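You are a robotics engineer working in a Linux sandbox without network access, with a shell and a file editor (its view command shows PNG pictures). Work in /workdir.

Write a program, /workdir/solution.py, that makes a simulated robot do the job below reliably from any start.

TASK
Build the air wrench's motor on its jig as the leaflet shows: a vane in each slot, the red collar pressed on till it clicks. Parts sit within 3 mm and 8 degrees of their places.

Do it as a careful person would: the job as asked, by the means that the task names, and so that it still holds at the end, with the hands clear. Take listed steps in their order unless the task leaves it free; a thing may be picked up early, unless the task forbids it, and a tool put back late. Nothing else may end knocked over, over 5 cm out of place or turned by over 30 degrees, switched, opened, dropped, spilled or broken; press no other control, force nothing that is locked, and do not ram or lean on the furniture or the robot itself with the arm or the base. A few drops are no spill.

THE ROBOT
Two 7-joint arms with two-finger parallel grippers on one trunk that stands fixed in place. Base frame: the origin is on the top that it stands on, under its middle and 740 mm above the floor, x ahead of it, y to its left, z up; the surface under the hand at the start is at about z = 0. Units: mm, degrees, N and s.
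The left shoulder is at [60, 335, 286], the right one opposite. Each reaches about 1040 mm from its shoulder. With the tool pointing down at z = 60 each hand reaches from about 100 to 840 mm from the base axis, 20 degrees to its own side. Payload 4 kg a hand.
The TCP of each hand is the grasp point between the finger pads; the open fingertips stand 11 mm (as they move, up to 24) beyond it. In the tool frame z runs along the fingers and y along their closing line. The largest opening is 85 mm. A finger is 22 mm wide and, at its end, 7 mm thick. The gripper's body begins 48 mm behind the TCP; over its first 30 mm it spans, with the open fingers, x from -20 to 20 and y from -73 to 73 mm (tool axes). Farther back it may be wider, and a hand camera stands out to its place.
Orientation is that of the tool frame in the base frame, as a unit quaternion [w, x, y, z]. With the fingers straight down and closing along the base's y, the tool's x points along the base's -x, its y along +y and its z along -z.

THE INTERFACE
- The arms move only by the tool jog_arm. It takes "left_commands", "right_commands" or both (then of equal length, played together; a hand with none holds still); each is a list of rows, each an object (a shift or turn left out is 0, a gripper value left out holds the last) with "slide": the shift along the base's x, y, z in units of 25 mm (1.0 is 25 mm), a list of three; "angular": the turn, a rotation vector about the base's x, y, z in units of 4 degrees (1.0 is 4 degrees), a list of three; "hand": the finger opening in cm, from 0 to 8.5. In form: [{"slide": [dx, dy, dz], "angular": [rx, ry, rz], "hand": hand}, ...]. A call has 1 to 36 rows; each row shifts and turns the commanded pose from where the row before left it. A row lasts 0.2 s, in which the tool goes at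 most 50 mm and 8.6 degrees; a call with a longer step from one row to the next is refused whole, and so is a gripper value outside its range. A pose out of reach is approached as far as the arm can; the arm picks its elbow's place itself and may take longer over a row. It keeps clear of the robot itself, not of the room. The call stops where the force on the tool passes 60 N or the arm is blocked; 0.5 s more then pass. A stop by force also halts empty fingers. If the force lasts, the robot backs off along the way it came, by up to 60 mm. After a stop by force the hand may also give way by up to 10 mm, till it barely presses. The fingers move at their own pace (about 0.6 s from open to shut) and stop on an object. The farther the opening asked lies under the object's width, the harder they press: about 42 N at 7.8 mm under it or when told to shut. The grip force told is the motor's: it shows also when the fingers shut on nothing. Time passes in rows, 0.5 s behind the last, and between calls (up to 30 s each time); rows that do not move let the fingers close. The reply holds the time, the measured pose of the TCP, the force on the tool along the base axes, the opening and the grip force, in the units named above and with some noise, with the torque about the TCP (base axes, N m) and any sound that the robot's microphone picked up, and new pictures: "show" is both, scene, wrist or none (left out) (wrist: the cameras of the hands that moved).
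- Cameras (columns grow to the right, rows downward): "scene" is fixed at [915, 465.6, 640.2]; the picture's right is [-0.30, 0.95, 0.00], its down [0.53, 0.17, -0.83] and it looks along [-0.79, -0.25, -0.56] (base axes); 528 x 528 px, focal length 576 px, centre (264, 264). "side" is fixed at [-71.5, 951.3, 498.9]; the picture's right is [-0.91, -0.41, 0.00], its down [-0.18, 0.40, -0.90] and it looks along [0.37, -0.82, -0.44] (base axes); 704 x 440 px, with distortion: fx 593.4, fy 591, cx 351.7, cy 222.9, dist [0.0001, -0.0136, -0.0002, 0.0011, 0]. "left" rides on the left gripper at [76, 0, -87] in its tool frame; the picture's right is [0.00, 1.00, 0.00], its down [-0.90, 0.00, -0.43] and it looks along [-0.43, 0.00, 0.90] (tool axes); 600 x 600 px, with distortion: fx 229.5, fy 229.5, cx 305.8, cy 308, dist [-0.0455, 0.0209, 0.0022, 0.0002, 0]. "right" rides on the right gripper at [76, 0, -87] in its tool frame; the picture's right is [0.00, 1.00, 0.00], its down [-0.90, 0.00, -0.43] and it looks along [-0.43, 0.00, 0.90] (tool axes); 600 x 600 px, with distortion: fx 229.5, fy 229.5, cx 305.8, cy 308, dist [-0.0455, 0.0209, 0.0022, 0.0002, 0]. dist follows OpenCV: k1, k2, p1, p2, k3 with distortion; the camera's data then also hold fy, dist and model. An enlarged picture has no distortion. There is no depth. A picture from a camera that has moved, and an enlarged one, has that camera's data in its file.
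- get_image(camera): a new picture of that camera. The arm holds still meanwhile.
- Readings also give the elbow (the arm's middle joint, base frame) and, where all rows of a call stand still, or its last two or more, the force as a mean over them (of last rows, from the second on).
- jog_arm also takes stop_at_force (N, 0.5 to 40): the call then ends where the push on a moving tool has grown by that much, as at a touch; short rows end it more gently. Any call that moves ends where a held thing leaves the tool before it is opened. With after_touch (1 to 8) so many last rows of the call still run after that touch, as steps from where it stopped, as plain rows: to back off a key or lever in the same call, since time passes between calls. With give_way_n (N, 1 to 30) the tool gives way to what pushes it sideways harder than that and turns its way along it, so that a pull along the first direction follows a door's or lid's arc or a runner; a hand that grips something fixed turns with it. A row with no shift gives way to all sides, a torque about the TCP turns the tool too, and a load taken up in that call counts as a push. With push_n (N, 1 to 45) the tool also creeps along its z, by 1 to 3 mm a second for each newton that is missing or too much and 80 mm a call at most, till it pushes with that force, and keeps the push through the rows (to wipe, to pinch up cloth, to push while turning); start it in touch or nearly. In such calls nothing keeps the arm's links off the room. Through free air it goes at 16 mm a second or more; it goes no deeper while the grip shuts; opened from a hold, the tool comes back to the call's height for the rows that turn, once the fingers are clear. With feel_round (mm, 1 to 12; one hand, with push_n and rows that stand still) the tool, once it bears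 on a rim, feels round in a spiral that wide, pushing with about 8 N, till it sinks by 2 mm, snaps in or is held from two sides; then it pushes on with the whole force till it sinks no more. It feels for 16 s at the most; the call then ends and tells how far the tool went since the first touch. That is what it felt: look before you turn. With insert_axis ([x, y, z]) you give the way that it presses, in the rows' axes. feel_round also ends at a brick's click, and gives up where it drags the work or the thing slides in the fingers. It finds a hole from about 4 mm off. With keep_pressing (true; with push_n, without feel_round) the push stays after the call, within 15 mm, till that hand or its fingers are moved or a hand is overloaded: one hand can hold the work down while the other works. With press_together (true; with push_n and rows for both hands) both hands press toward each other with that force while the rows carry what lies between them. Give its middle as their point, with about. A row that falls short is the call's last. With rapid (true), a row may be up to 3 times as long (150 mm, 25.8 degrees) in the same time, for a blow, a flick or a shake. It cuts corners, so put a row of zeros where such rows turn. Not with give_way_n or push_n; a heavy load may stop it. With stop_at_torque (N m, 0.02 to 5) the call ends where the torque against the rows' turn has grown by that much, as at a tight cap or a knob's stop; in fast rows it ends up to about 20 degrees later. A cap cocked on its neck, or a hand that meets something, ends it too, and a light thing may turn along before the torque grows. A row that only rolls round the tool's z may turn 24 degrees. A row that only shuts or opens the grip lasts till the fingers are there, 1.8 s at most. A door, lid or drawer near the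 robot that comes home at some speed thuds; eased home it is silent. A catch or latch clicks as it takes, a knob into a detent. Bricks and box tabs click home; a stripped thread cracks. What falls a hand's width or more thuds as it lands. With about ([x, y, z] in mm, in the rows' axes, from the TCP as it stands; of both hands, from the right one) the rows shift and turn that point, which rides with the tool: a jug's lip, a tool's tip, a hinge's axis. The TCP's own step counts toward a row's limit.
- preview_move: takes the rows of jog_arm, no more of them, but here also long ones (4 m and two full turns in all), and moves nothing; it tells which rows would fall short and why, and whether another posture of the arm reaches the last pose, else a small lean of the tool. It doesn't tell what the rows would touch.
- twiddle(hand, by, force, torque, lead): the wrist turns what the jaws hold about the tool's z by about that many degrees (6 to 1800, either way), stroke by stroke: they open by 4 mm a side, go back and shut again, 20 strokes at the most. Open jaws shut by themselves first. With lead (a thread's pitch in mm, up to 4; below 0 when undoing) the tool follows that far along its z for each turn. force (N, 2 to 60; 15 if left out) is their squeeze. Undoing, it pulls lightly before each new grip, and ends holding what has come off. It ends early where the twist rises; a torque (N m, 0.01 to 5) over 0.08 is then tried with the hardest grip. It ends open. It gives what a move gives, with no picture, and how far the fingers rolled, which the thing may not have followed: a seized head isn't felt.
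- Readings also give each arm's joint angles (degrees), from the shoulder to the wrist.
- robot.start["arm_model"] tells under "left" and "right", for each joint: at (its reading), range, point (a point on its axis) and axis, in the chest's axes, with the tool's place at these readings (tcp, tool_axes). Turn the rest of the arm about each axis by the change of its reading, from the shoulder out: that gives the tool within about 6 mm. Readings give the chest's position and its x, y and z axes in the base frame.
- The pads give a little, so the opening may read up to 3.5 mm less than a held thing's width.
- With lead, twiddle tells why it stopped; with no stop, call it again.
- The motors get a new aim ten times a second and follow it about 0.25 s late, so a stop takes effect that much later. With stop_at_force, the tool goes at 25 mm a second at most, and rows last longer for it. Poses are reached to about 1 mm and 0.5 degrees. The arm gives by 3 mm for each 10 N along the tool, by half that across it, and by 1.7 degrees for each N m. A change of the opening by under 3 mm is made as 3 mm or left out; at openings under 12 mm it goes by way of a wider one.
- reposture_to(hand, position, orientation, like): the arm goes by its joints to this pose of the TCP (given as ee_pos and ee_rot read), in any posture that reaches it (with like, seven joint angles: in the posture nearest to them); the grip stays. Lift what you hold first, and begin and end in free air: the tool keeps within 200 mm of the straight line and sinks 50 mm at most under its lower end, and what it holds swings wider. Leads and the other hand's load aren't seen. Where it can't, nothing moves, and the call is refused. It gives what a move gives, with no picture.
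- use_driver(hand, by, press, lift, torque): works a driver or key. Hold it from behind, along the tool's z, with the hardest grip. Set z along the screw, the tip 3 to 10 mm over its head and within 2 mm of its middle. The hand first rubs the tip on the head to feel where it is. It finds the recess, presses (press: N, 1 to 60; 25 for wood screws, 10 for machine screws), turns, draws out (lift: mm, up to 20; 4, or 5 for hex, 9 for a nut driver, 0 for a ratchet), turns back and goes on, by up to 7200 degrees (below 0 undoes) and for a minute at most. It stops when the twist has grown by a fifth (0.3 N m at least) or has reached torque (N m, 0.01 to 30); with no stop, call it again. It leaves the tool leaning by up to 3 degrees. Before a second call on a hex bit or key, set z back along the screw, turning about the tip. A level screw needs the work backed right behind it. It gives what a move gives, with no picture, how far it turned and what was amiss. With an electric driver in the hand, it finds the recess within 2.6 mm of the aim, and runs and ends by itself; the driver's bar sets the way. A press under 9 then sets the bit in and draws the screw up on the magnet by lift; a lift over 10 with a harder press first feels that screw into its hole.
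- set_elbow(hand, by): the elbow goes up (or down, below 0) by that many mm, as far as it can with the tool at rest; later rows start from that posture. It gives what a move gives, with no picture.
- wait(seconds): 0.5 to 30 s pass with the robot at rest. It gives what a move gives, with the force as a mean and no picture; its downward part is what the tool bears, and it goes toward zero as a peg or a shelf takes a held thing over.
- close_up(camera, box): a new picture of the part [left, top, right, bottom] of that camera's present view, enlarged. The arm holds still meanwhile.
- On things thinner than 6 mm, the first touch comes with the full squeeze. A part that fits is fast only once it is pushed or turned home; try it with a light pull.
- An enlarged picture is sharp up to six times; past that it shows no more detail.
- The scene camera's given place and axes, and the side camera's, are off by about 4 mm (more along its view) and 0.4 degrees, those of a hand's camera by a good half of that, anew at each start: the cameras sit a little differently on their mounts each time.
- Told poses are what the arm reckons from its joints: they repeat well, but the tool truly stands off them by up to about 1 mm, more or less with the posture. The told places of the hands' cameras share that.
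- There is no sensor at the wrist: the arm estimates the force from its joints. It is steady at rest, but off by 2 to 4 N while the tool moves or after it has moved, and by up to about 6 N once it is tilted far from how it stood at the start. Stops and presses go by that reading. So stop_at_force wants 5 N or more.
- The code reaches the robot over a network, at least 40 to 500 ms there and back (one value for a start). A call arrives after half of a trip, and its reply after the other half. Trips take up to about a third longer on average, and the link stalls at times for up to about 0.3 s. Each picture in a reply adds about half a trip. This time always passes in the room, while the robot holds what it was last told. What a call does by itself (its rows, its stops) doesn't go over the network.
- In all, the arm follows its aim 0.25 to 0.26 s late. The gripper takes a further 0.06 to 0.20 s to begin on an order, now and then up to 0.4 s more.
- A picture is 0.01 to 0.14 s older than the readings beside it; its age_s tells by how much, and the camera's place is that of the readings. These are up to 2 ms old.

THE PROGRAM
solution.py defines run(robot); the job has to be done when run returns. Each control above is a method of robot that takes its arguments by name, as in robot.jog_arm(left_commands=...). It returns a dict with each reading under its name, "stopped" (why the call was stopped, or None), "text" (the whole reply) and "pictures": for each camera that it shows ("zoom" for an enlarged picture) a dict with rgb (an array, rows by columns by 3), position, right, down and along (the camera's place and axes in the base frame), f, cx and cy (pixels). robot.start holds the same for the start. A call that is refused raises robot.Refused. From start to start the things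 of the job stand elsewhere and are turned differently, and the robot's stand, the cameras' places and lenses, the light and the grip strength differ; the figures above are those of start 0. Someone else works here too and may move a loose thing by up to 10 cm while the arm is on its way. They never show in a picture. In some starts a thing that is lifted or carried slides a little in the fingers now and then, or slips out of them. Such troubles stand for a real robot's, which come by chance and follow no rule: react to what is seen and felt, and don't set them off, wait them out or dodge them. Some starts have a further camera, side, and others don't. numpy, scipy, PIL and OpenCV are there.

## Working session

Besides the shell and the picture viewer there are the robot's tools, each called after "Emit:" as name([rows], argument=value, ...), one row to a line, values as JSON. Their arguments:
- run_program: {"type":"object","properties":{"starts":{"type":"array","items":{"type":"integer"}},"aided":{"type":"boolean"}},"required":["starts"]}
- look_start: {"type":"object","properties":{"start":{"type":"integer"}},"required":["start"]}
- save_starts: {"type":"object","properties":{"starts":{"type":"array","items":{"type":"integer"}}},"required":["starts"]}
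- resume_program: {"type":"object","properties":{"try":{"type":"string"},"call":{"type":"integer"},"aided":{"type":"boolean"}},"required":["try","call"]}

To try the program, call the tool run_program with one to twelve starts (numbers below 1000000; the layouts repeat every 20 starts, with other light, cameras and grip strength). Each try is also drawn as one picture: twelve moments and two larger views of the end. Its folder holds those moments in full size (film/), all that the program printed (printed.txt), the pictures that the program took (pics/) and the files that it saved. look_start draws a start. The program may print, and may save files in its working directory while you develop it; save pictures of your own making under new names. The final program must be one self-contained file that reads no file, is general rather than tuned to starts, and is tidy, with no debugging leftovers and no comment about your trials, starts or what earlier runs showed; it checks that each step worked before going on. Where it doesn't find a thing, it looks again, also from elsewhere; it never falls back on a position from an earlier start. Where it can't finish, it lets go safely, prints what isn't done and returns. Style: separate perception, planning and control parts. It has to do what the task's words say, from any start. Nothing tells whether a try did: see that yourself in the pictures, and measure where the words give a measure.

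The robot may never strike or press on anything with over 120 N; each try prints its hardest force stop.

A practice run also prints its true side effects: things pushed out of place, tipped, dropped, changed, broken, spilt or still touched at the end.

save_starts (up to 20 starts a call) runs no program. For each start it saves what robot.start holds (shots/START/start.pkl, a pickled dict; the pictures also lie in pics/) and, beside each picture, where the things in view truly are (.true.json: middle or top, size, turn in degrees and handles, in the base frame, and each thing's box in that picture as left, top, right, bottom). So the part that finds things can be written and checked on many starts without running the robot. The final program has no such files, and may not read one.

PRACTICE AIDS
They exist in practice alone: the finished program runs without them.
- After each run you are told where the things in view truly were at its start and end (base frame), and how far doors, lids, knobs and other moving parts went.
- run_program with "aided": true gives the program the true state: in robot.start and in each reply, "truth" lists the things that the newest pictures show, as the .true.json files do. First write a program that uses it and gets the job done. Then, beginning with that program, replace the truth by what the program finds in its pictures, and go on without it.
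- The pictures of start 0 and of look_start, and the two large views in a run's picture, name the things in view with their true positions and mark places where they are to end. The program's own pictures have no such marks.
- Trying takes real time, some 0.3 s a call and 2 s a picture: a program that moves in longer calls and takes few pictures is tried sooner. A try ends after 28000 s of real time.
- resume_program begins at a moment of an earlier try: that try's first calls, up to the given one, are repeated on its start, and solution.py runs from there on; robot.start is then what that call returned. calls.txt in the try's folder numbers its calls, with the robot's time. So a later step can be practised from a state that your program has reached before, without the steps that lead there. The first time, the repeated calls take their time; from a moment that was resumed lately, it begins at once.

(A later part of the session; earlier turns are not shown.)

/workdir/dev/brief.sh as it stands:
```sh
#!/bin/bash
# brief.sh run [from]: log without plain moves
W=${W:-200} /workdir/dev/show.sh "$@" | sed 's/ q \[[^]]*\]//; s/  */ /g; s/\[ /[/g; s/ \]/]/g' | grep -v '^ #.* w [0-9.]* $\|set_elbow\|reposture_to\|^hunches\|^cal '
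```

```bash
cd /workdir && ls && wc -l src/* && cat build.py && cat slips.sh res.sh dev/b.sh
```

```text
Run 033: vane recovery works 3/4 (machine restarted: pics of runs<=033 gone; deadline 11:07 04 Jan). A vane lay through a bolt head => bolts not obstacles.
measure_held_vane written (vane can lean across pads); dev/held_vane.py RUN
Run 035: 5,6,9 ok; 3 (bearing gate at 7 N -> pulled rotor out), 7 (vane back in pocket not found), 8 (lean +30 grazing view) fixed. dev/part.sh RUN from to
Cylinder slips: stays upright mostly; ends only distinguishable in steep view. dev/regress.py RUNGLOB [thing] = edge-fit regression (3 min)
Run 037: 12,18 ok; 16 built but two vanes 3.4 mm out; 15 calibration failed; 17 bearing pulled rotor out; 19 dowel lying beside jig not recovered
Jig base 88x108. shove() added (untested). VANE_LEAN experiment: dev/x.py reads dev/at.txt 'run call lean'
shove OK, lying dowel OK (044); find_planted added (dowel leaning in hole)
build.py
dev
explore.py
geo.py
lib.py
pics
res.sh
runs
sheet.py
shots
slips.sh
solution.py
src
start0
v
   152 src/10_head.py
   109 src/11_shapes.py
   114 src/20_view.py
   125 src/21_patterns.py
   354 src/22_edges.py
    45 src/23_finding.py
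   180 src/24_fallen.py
   106 src/30_room.py
   479 src/31_plans.py
   269 src/40_arm.py
   242 src/41_scout.py
   328 src/42_job.py
  2503 total
"""build.py            -> clean solution.py ; build.py spy [x] -> with logging and dev hooks"""
import glob,sys,re
text=''.join(open(f).read() for f in sorted(glob.glob('/workdir/src/*.py')))
open('/workdir/lib.py','w').write(text+'\n\ndef note(*a): print(*a) if VERBOSE[0] else 0\nVERBOSE=[0]\ndef checkpoint(j): return 0\ndef true_offset(*a): return 0\ndef reference(*a): return 0\n')
if len(sys.argv)==1: text=re.sub(r'(?m)^ +note\(.*\n','',text)
for extra in sys.argv[1:]: text+='\n\n'+open(f'/workdir/dev/{extra}.py').read()
compile(text,'solution.py','exec'); open('/workdir/solution.py','w').write(text)
#!/bin/bash
# slips.sh RUN CALL nparts 'plan'   (one injected slip per part, practice only)
cd /workdir; sed -e "s/folder, call = .*/folder, call = '$1', $2; _SLIP['plan'] = $4/" -e "s/STOP_AFTER/${3:-99}/g" dev/resume.py > dev/r_.py; python3 build.py spy slip r_
#!/bin/bash
# res.sh RUN CALL [parts]
cd /workdir; sed -e "s/folder, call = .*/folder, call = '$1', $2/" -e "s/STOP_AFTER/${3:-99}/g" dev/resume.py > dev/r_.py; python3 build.py spy r_
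#!/bin/bash
# b.sh RUN [from]: shortest log
/workdir/dev/brief.sh "$@" | grep -v '^mark\|^ref\|^ #' | sed 's/ cpu \([0-9]*\).*/ cpu \1/' | cut -c1-${W:-170}
```

```bash
cd /workdir && python3 build.py spy && df -h /workdir | tail -1 && du -sh runs && cat dev/spy.py | head -90
```

```text
/dev/vda        252G  3.1G   79G   4% /
1.5G	runs
import os as _os, json as _json, pickle as _pickle, glob as _glob, time as _time
np.set_printoptions(precision=2, suppress=True, linewidth=200)
_LOG = open("log.txt", "a")
def say(*a):
    print(*[round(float(x), 2) if isinstance(x, (float, np.floating)) else x for x in a], file=_LOG, flush=True)
note = say
_SPY = [None]
def checkpoint(job):
    spy = _SPY[0]
    state = dict(fixtures=job.bench.fixtures, parts=[(p.pose, None, p.built, p.inserted) for p in job.bench.parts], busy=job.crew.busy, last_seen=job.last_seen, misses=job.misses,
                 start={k: v for k, v in spy.start.items() if k != "truth"}, arms={})
    for side, arm in job.crew.arms.items():
        d = {k: v for k, v in arm.__dict__.items() if k not in ("robot", "camera", "reach", "load")}
        state["arms"][side] = (d, None if arm.load is None else job.bench.parts.index(arm.load), arm.camera.correction, arm.camera.latest.mat)
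    if spy.saved_start: state["start"] = spy.saved_start
    else:
        import os; _pickle.dump(state["start"], open("start.pkl", "wb")); state["start"] = spy.saved_start = os.path.abspath("start.pkl")
    _pickle.dump(state, open(f"state_{spy.n:04d}.pkl", "wb"))
    jig = job.bench.jig
    near = " ".join("%s(%.0f,%.0f,%.0f y%.0f t%.0f)" % (t['name'].split()[-1][:3] if 'plate' not in t['name'] else t['name'][:3], *moved(inverse(jig), t['centre']), wrapped(t['yaw'] + 90 - heading(jig)), t['tilt']) for t in getattr(spy, "last_truth", []) if np.hypot(*(np.array(t['centre']) - origin(jig))[:2]) < 40)
    return f"@{spy.n} cpu {_time.process_time():.0f} {near}"
def revive(robot, folder, call):
    state = _pickle.load(open(_glob.glob(f"/workdir/runs/{folder}*")[0] + f"/state_{call:04d}.pkl", "rb"))
    robot.start = _pickle.load(open(state["start"], "rb")); robot.n = call; robot.saved_start = state["start"]
    job = Job(robot); job.bench.fixtures = state["fixtures"]; job.crew.busy = state["busy"]; job.last_seen = state["last_seen"]; job.old_misses = state.get("misses")
    for p, s in zip(job.bench.parts, state["parts"]): p.pose, _, p.built, p.inserted = (*s, s[2])[:4]
    for side, (d, load, correction, mat) in state["arms"].items():
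        arm = job.crew.arms[side]; arm.__dict__.update(d); arm.load = None if load is None else job.bench.parts[load]
        arm.camera.correction = correction; arm.camera.latest.mat = mat
    return job
class Spy:
    def __init__(self, robot):
        self._r, self.start, self.n, self.saved_start = robot, robot.start, 0, None
        self.Refused = robot.Refused
        self.note(robot.start); _SPY[0] = self
    def note(self, reply):
        if reply.get("truth"):
            self.last_truth = reply["truth"]["things"] if isinstance(reply["truth"], dict) else reply["truth"]
    def __getattr__(self, name):
        def call(**kw):
            try: reply = getattr(self._r, name)(**kw)
            except self.Refused as e: say("  REFUSED", name, e); raise
            self.n += 1
            self.note(reply)
            for cam, p in (reply.get("pictures") or {}).items(): p["file"] = _os.path.abspath(max(_glob.glob(f"pics/*_{cam}.png"), key=lambda f: int(f[5:].split("_")[0])))
            side = "left" if "left_commands" in kw else "right"
            if name == "jog_arm":
                rows = kw[f"{side}_commands"]
                extra = [l for l in reply["text"].split("\n") if not l.startswith(("stopped", "left_", "right_", "t:", "chest", "left joints", "right joints"))]
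                say(f"  #{self.n} t{reply['t']} {side[0]} n{len(rows)}", {k: v for k, v in kw.items() if "commands" not in k} or "", rows[0].get("hand", ""),
                    reply[f"{side}_ee_pos"], "F", reply[f"{side}_wrist_force"], "g", reply[f"{side}_grasp_force"], "w", reply[f"{side}_gripper_width"],
                    "q", np.round(reply[f"{side}_joint angles"]).astype(int).tolist(), (reply["stopped"] or "").replace("the force on the tool changed by as much as was asked; the commanded pose now lies on the row's line, as far along as the tool got","TOUCH"), extra or "")
            elif name == "preview_move":
                say(f"  #{self.n} preview", reply["text"][:300]) if "fall short" in reply["text"] else 0
            elif "hand" in kw:
                h=kw["hand"]; say(f"  #{self.n} t{reply['t']} {name}", kw.get("by",""), reply[f"{h}_ee_pos"], "q", np.round(reply[f"{h}_joint angles"]).astype(int).tolist(), reply["stopped"] or "")
            else:
                say(f"  #{self.n} {name}", sorted(_glob.glob("pics/*.png"))[-1:])
            return reply
        return call
_plain_run = run
def run(robot):
    _plain_run(Spy(robot))

def true_offset(kind, pose, tool):
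    """true middle minus measured middle, in tool axes, and the true tilt"""
    middle = origin(pose @ shift(z=kind.height / 2))
    found = [t for t in getattr(_SPY[0], "last_truth", []) if kind.name.split()[0] in t["name"] and not (kind is ROTOR and "bearing" in t["name"])]
    if not found: return None
    t = min(found, key=lambda t: length(t["centre"] - middle))
    return np.round((t["centre"] - middle) @ tool[:3, :3], 1).tolist(), t["tilt"]


def reference(job, arm):
    kind = arm.load.kind
    return None
    middle, radius = part_shape(kind).at(arm.pose @ arm.held).ball
    held, fit = measure_held(arm.camera.close(middle, min(2 * radius + 25, 100)), kind, arm.pose, arm.held, arm.opening)
    return origin(held) - origin(arm.held), rotation_vector(held @ inverse(arm.held)), round(float(fit), 2)

_view_init = View.__init__
def _init(self, picture, correction, mat=None):
    _view_init(self, picture, correction, mat); self.source = (picture.get("file"), correction, self.mat)
View.__init__ = _init
def _plain(x):
    if isinstance(x, View): return ("view", *x.source)
    if isinstance(x, Kind): return ("kind", x.name)
    if isinstance(x, Shape): return ("shape", x.frames, x.halves, x.rounds)
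    if isinstance(x, Hunch): return ("hunch", _plain(x.thing), x.pose, x.score)
    if isinstance(x, Evidence): return ('evidence', _plain(x.view), _plain(x.kind), [(_plain(s), c) for s, c in x.scenery], len(x.votes))
```

```bash
cd /workdir && cat src/10_head.py src/42_job.py
```

```text
"""Builds the air wrench's motor on its jig, in the order of the leaflet.

The file has four parts: geometry (what the things are like), perception (where they
are), planning (how to take and carry them) and control (the moves and the job itself).
Units are mm, degrees and N. A pose is a 4 x 4 matrix.
"""
from collections import Counter
from contextlib import contextmanager
from dataclasses import dataclass, replace
from functools import cached_property, lru_cache
from itertools import combinations, product

import cv2
import numpy as np
from scipy.optimize import least_squares
from scipy.spatial.transform import Rotation


# ======================================================================================
# Geometry
# ======================================================================================

def shift(x=0.0, y=0.0, z=0.0):
    pose = np.eye(4)
    pose[:3, 3] = x, y, z
    return pose


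def screw(motion):
    """The pose for a shift and a rotation vector, six numbers in all."""
    pose = shift(*motion[:3])
    pose[:3, :3] = cv2.Rodrigues(np.radians(np.asarray(motion[3:], float)))[0]
    return pose


def turn(x=0.0, y=0.0, z=0.0):
    return screw([0, 0, 0, x, y, z])


def upright(position, yaw=0.0):
    return shift(*position) @ turn(z=yaw)


def inverse(pose):
    result = np.eye(4)
    result[:3, :3] = pose[:3, :3].T
    result[:3, 3] = -pose[:3, :3].T @ pose[:3, 3]
    return result


def moved(pose, points):
    return np.asarray(points, float) @ pose[:3, :3].T + pose[:3, 3]


def origin(pose):
    return pose[:3, 3].copy()


def rotation_vector(pose):
    return Rotation.from_matrix(pose[:3, :3]).as_rotvec(degrees=True)


def bearing_of(vector):
    return np.degrees(np.arctan2(vector[1], vector[0]))


def heading(pose):
    """The turn about the vertical, told by the pose's y axis."""
    return bearing_of(pose[:3, 1]) - 90.0


def tilt_of(pose):
    return np.degrees(np.arccos(np.clip(pose[2, 2], -1, 1)))


def direction(angle):
    return np.array([np.cos(np.radians(angle)), np.sin(np.radians(angle)), 0.0])


def wrapped(angle, period=360.0):
    return (angle + period / 2) % period - period / 2


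def length(vector):
    return float(np.linalg.norm(vector))


def apart(first, second):
    """The distance between two poses' origins."""
    return length(first[:3, 3] - second[:3, 3])


def angle_between(first, second):
    return length(rotation_vector(first @ inverse(second)))


# A part's origin is the middle of its underside, z is its axis and x points to its dowel
# hole, along a slot (rotor) or along its width (vane). The jig's origin is on the bench.
JIG_FLOOR = 30.0
JIG_RIM = 33.6
PIN_OFFSET = 23.0       # from the motor's axis to the dowel
BORE_OFFSET = -3.5      # from the motor's axis to that of the cylinder's bore
ROTOR_SHOULDER = 55.7   # the top of the slotted body, above the rotor's lower end
ROTOR_STUB = 12.0
SHAFT_RADIUS = 6.0
VANE_RADIUS = 11.6      # from the motor's axis to a vane's middle
SLOT_ANGLES = (30, -30, 90, -90, 150, -150)
POCKET_FLOOR = 8.0      # where the vanes stand in their rack and the dowel in its stand
RACK_TOP = 20.0
RACK_POCKETS = (-75, -45, -15, 15, 45, 75)
STAND_TOP = 22.0
STAND_POCKET = -35.0


@dataclass(frozen=True)
class Kind:
    name: str
    height: float
    width: float     # between the fingers
    tips: float      # height of the fingertips on the part when it is held
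    seat: float      # height of its underside in the built motor
    period: float    # the turn about its axis after which it looks the same; 0 if round
    bulk: tuple      # cylinders that contain it: radius, bottom, top
    colour: str
    chamfer: float = 0.5
    pressed: bool = False      # whether it is a push fit
    reversible: bool = True    # whether it is the same either way up

    @property
    def top(self):
        """The height of its top in the built motor."""
        return self.seat + self.height

    @property
    def flat(self):
        return self.height < 20

    def middle(self, pose):
        return moved(pose, [0, 0, self.height / 2])

    def turned_over(self, pose):
        return pose @ shift(z=self.height) @ turn(x=180)


DOWEL = Kind("dowel", 92, 5, 72, 14.0, 0, ((2.5, 0, 92),), "steel", 1.0, pressed=True)
BRONZE = Kind("bronze end plate", 15, 58, 5.2, 30.0, 360, ((29, 0, 12), (16, 0, 15)), "bronze", reversible=False)
ROTOR = Kind("rotor", 80, 12, 61, 33.0, 60, ((6, 0, 80), (16.5, ROTOR_STUB, ROTOR_SHOULDER)), "steel", 1.0, reversible=False)
CYLINDER = Kind("cylinder", 47, 58, 25, 42.0, 360, ((29, 0, 47),), "dull", reversible=False)
VANE = Kind("vane", 43, 3, 38.5, 45.0, 180, ((4.75, 0, 43),), "orange")
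ALLOY = Kind("alloy end plate", 12, 58, 2.8, 89.0, 360, ((29, 0, 12),), "steel", reversible=False)
BEARING = Kind("bearing", 8, 28, 2.8, 93.0, 0, ((14, 0, 8),), "steel", pressed=True)
COLLAR = Kind("collar", 9, 22, 2.8, 101.0, 0, ((11, 0, 9),), "red", pressed=True)


# ======================================================================================
# Control: the job
# ======================================================================================

class Job:
    TRIES = 20
    NUDGES = ((0, 0), (0, 0), (0.7, 0), (-0.7, 0), (0, 0.7), (0, -0.7))    # in the tool's x and y, after each miss
    PAST_GATE = 4.5
    LEEWAY = 1.8          # how far from its seat a part may end
    PRESSING_FORCE = 50.0
    SHAFT_GAP = 15.5      # the opening with which the fingers press beside the shaft

    def __init__(self, robot):
        self.crew = Crew(robot)
        self.bench, self.scout = self.crew.bench, Scout(self.crew)
        # What went wrong with the present part: bad tool poses, counts of mishaps, and where it was lost.
        self.shunned, self.misses, self.last_seen = [], Counter(), None

    def do(self):
        self.scout.survey()
        for part in self.bench.parts:
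            self.build_in(part)

    def build_in(self, part):
        self.shunned, self.misses = [], Counter()
        for arm in self.crew.arms.values():
            arm.clicked = False
        for _ in range(self.TRIES):
            note("==", part.kind.name, part.angle, checkpoint(self))
            try:
                if part.pose is None:
                    self.find(part)
                if not part.inserted:
                    self.bring(part)
                if part.inserted:
                    self.secure(self.crew.arms[self.crew.busy], part)
                    part.built = True
                    return
            except Setback as setback:
                print(f"{part.kind.name}: {setback}")
                note("SETBACK", setback)
                self.take_stock(part)
        raise Unfinished(f"the {part.kind.name} won't go in")

    def lose(self, part, where):
        part.pose, part.inserted, self.last_seen = None, False, where
        self.misses["lost"] += 1

    def find(self, part):
        """Looks for a part that is lost. A push fit may turn out to be started in its seat."""
        self.scout.search(origin(self.last_seen), fell=self.misses["slip"] > 0 or self.misses["lost"] > 1)
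        if part.kind is CYLINDER and part.fallen and part.pose[:3, 2] @ self.last_seen[:3, 2] < 0:
            part.pose = CYLINDER.turned_over(part.pose)    # its ends look alike from the side
        part.inserted = (part.kind.pressed and not part.fallen and self.bench.off_seat(part, part.pose) < 2.5
                         and part.pose[2, 3] < mouth_of(part.kind) - 2)

    def take_stock(self, part):
        """After a setback: if the part has left the fingers, makes out where to look for it first."""
        arm = self.crew.holder()
        if arm is None or arm.grips(arm.load_width):
            return
        where, arm.load = arm.pose @ arm.held, None
        self.misses["slip"] += 1
        if self.bench.off_seat(part, where) < 5 and not part.kind.pressed:
            part.pose, part.inserted = where, True
        elif part.fallen or apart(where, part.pose) > 30:
            self.lose(part, where)
        arm.grip(arm.load_width + RELEASE_GAP)

    @contextmanager
    def making_for(self, arm, tool):
        """If the moves in this block don't get through, the tool pose isn't planned for again."""
        try:
            yield
        except Setback:
            if arm.load is None or arm.grips(arm.load_width):
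                self.shunned.append((arm.side, tool))
            raise

    def planner(self, part, arm=None):
        reaches = self.crew.reaches if arm is None else {arm.side: arm.reach}
        return Planner(self.bench, part, reaches, self.crew.busy, self.shunned)

    def plan_onward(self, arm, to_motor):
        """The best way on for the part as it sits in the fingers, or None."""
        return self.planner(arm.load, arm).from_hand(Grasp(arm.pose @ arm.held, arm.held, arm.load_width), to_motor)

    def bring(self, part):
        """Takes the part into the motor or, if it can't go there as it is held, to where it can be taken better."""
        arm = self.crew.holder() or self.take(part)
        ready = part.kind is DOWEL or (not part.fallen and self.misses["gate"] < 3)
        plan = self.plan_onward(arm, to_motor=True) if ready else None
        if plan is None:
            self.put_down(arm)
            self.misses["gate"] = 0
        else:
            self.insert(arm, plan)

    def secure(self, arm, part):
        """Presses the part home if it is a push fit, and makes sure that it sits as it should."""
        there = not part.kind.pressed or self.press_home(arm, part)
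        pose = self.scout.check_seat(arm, part, fell=self.misses["slip"] > 0) if there else None
        if pose is None:
            self.lose(part, self.bench.seat(part))
            raise Setback("it isn't in the motor")
        part.pose = pose
        if pose[2, 3] > part.kind.seat + self.LEEWAY or tilt_of(pose) > 3:
            part.inserted, part.pose = False, upright(origin(pose), heading(pose))
            raise Setback("it stands proud")

    def take(self, part):
        """Picks the part up, if possible so that it can go straight into the motor. Gives the arm that has it."""
        plan = self.planner(part).from_bench() if self.misses["grasp"] < 3 else None
        if plan is None:
            self.shunned, self.misses["grasp"] = [], 0
            self.shove(part)
            raise Setback("there is no way to take it")
        note("plan", plan.side, round(plan.cost, 1), "lean", round(180 - tilt_of(plan.grasp.tool)), round(180 - tilt_of(plan.place)), "width", plan.grasp.width, plan.opening, "goal", origin(plan.goal), round(tilt_of(plan.goal)))
        arm, grasp = self.crew.use(plan.side), plan.grasp
        with self.making_for(arm, grasp.tool):
            self.crew.travel(arm, hover_over(part.kind, grasp, plan.opening), plan.opening)
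            lift = straight(arm.aim, raised(grasp.tool, TRAVEL_HEIGHT + 5), 35)
            if not (self.crew.could_carry(arm, part, plan) if part.fallen else arm.can_follow(lift)):
                raise Setback("the arm couldn't carry it from there")
        if not part.fallen:
            pose = self.scout.confirm(arm, part)
            if pose is None:
                self.lose(part, part.pose)
                raise Setback("it isn't where it was")
            if angle_between(pose, part.pose) > 12:
                part.pose = pose
                raise Setback("it is turned another way")
            grasp = replace(grasp, pose=pose)
        part.pose = grasp.pose
        with self.making_for(arm, grasp.tool):
            self.close_on(arm, part, grasp, plan.opening)
        arm.load, arm.held, arm.load_width = part, grasp.held.copy(), grasp.width
        arm.held[[0, 2], 3] = (inverse(arm.pose) @ part.pose)[[0, 2], 3]
        note("ref", reference(self, arm))
        arm.rise(arm.shape().at(arm.aim).bottom + 20)
        return arm

    def shove(self, part):
        """Pushes a fallen part to where there is more room around it. It has to be looked for afterwards."""
        push = self.planner(part).shove() if part.fallen else None
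        self.lose(part, part.pose)
        if push is not None:
            side, start, end = push
            note("shove", side, origin(start), origin(end))
            arm = self.crew.use(side)
            self.crew.travel(arm, raised(start, 25), 0)
            arm.feel_along(straight(arm.aim, start, 3) + straight(start, end, 5))
            self.last_seen = shift(*(origin(arm.pose) - origin(start))[:2]) @ self.last_seen
            arm.rise(TRAVEL_HEIGHT)

    def close_on(self, arm, part, grasp, opening):
        """Comes down around the part and shuts the fingers. For a thin one they first feel for what it lies on."""
        tool, thin = grasp.tool, part.fallen and part.kind in (DOWEL, VANE)
        advance = gripper_shape(opening).at(tool).bottom - gripper_shape(grasp.width).at(tool).bottom    # as they shut
        near, lowest = raised(tool, 3), raised(tool, -(advance + 2.5) * thin)
        self.misses["grasp"] += 1
        arm.glide(raised(hover_over(part.kind, grasp, opening), 6 - HOVER))
        touched = not arm.feel_along(straight(arm.aim, near, 4) + straight(near, lowest, 1))
        if touched or thin:
            note("touch", touched, "at", arm.pose[2, 3] - tool[2, 3], "advance", advance)
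            if arm.pose[2, 3] > tool[2, 3] + 1.5:
                self.lose(part, part.pose)
                raise Setback("the fingers met something on their way down")
            arm.jog([raised(arm.pose, advance + 0.3)])
        arm.grip(0)
        if not arm.grips(grasp.width):
            arm.grip(opening)
            self.lose(part, part.pose)
            raise Setback("the fingers didn't close on it")
        self.misses["grasp"] = 0

    def put_down(self, arm):
        """Puts the part on a free spot of the bench, upright if possible, to be taken anew."""
        part, plan = arm.load, self.plan_onward(arm, to_motor=False)
        if plan is None:
            raise Unfinished(f"there is no place to put the {part.kind.name} down")
        note("put down", origin(plan.goal), round(tilt_of(plan.goal)), "lean", round(180 - tilt_of(plan.place)))
        with self.making_for(arm, plan.place):
            self.crew.travel(arm, raised(plan.place, 14))
        self.lower(arm, raised(plan.goal, -5))
        note("lowered", origin(arm.pose @ arm.held), origin(plan.goal))
        if part.kind.period == 360 and abs(tilt_of(plan.goal) - 90) < 3 and tilt_of(plan.place) < 160:
            self.regrip(arm, plan.goal)
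            return
        self.let_go(arm, upright(origin(plan.goal), heading(plan.goal)))
        if tilt_of(plan.goal) > 3:
            self.lose(part, plan.goal)

    def regrip(self, arm, pose):
        """Takes a new, upright hold of a round part that rests on its rim. The fingers keep it from rolling away."""
        part, arm.load = arm.load, None
        tool = pointing_down(part.kind.middle(pose) + [0, 0, tip_reach(arm.load_width) - 4], heading(arm.aim))
        self.lose(part, pose)
        arm.grip(arm.load_width + 6)
        arm.glide(tool, 4)
        arm.grip(0)
        part.pose, arm.load, arm.held = pose, part, inverse(tool) @ pose

    def insert(self, arm, plan):
        """Takes the part in the fingers down into the motor and lets it go."""
        part, kind = arm.load, arm.load.kind
        with self.making_for(arm, plan.place):
            self.crew.travel(arm, lookout(self.bench, arm.reach, kind, plan.goal, arm.held))
        self.scout.check_hold(arm)
        plan = self.plan_onward(arm, to_motor=True)
        if plan is None:
            raise Setback("it has slid too far in the fingers")
        goal = plan.goal
        way = gates(self.bench, part, goal, {mark: self.scout.sight(arm, mark) for mark in MARKS[kind]})
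        arm.glide(raised(way[0], (arm.aim @ arm.held)[2, 3] - way[0][2, 3]) @ inverse(arm.held), 20)
        for number, gate in enumerate(way):
            self.pass_gate(arm, number, gate, goal[2, 3])
        last = raised(way[-1], goal[2, 3] - way[-1][2, 3])
        if not kind.pressed:
            self.set_down(arm, last, 1.5 if goal[2, 3] < kind.seat + 1 else 0.0)
        note("lowered", origin(arm.pose @ arm.held), origin(last))
        self.let_go(arm, last)
        part.inserted = True

    def lower(self, arm, pose, force=Arm.TOUCH):
        """Takes the part in the fingers down to this pose, unless that needs more than the force."""
        tool = pose @ inverse(arm.held)
        if arm.aim[2, 3] > tool[2, 3] + 0.3:
            sideways = length((origin(tool) - origin(arm.aim))[:2])
            near = blend(tool, arm.aim, min(1.0, 3.0 / apart(tool, arm.aim)))
            arm.feel_along(straight(arm.aim, near, 1.5 if sideways > 1.5 else 4) + straight(near, tool, 0.8), force)

    def pass_gate(self, arm, name, gate, lowest):
        """Takes the part through one narrow place, and makes sure that it is through."""
        nudge = self.NUDGES[self.misses[name] % len(self.NUDGES)]
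        gate = shift(*(nudge[0] * direction(heading(arm.aim) + 180) + nudge[1] * direction(heading(arm.aim) + 90))) @ gate
        kind, above, below = arm.load.kind, (arm.aim @ arm.held)[2, 3] - gate[2, 3], gate[2, 3] - lowest
        # It lines up early, for the dowel is loose in its hole and easiest to set upright from high up.
        for height in [above - 8] * int(above > 13) + [2]:
            self.lower(arm, raised(gate, height))
        # What goes on the shaft gets its whole push before it is judged: drawn back, it might take the rotor along.
        pushes = [(self.PAST_GATE, 1.8, Arm.TOUCH)] * int(self.PAST_GATE <= below and kind not in (BEARING, COLLAR))
        crosswise = kind is DOWEL and tilt_of(arm.held) < 155    # a push would squeeze it out of the fingertips
        for depth, enough, force in pushes + [(below, 1.0, 2 * Arm.TOUCH)] * (kind.pressed and not crosswise):
            self.lower(arm, raised(gate, -depth), force)
            if self.highest_edge(arm) > gate[2, 3] - enough:
                self.misses.update([name, "gate"])
                self.draw_out(arm)
                raise Setback("it didn't go in")

    def highest_edge(self, arm):
        """The height of the held part's underside. A wide one swings in the fingers before anything is felt."""
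        if arm.load.kind.period != 360 and not arm.load.fallen:
            return (arm.pose @ arm.held)[2, 3]
        pose = self.scout.check_hold(arm)
        return pose[2, 3] + min(PIN_OFFSET, arm.load.kind.width / 2) * np.sin(np.radians(tilt_of(pose)))

    def set_down(self, arm, pose, beyond):
        """Lowers the part to this pose, or up to beyond it till it touches."""
        self.lower(arm, raised(pose, -beyond))
        if self.highest_edge(arm) > pose[2, 3] + 1.5:
            arm.feel_round()
            note("felt", origin(arm.pose @ arm.held), origin(pose))
            if self.highest_edge(arm) > pose[2, 3] + 1.5:
                self.misses["gate"] += 1
                self.draw_out(arm)
                raise Setback("it sticks on its way down")

    def let_go(self, arm, pose):
        arm.load.pose, arm.load = pose, None
        arm.grip(arm.load_width + RELEASE_GAP)
        arm.rise(TRAVEL_HEIGHT)

    def draw_out(self, arm):
        """Sets the part upright and lifts it clear."""
        pose = arm.aim @ arm.held
        level = upright(origin(pose) + [0, 0, 3], heading(pose))
        arm.follow(straight(arm.aim, level @ inverse(arm.held), 1))
        arm.rise(TRAVEL_HEIGHT - 6)

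    def press_home(self, arm, part):
        """Presses a part down to its seat with the fingertips. Tells whether they found it started there."""
        kind = part.kind
        opening = 0.0 if kind is DOWEL else self.SHAFT_GAP
        home = pressing_pose(self.bench, part, opening, arm.reach, arm.aim @ turn(z=70 * self.misses["press"]))
        self.crew.travel(arm, raised(home, TRAVEL_HEIGHT - kind.top), opening)
        if kind is not DOWEL:
            home[:2, 3] = self.scout.sight(arm, "shaft")[:2, 3]
        arm.glide(raised(home, TRAVEL_HEIGHT - 4 - kind.top))
        touched = not arm.feel_along(straight(arm.aim, raised(home, -3), 1.5))
        note("touch", arm.pose[2, 3] - home[2, 3])
        started = touched and kind.seat + arm.pose[2, 3] - home[2, 3] < mouth_of(kind) - 0.7
        lowest = home[2, 3] - 3
        proud = arm.press(self.PRESSING_FORCE, lowest, lowest if kind is COLLAR else home[2, 3] + 1) - home[2, 3] if started else -3
        note("pressed", proud, arm.clicked)
        arm.rise(TRAVEL_HEIGHT)
        if proud > self.LEEWAY or (kind is COLLAR and started and not arm.clicked):
            self.misses["press"] += 1
            raise Setback("it isn't home yet")
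        return proud > -3

    def clear(self):
        """Takes the hands away, after putting down what they still hold."""
        arm = self.crew.holder()
        if arm is not None:
            try:
                self.put_down(arm)
            except (Setback, Unfinished) as reason:
                print(f"Setting it down where it is: {reason}.")
        if arm is not None and arm.load is not None:
            arm.feel_along(straight(arm.aim, raised(arm.aim, -arm.shape().at(arm.aim).bottom), 4))
            self.let_go(arm, arm.pose @ arm.held)
        for arm in self.crew.arms.values():
            if not arm.parked:
                self.crew.park(arm)


def run(robot):
    job = Job(robot)
    for step in (job.do, job.clear):
        try:
            step()
        except (Unfinished, Setback, robot.Refused) as reason:
            print(f"Stopped: {reason}.")
    left = [part.kind.name for part in job.bench.parts if not part.built]
    print("Not built in: " + ", ".join(left) + "." if left else "The motor is built.")
```

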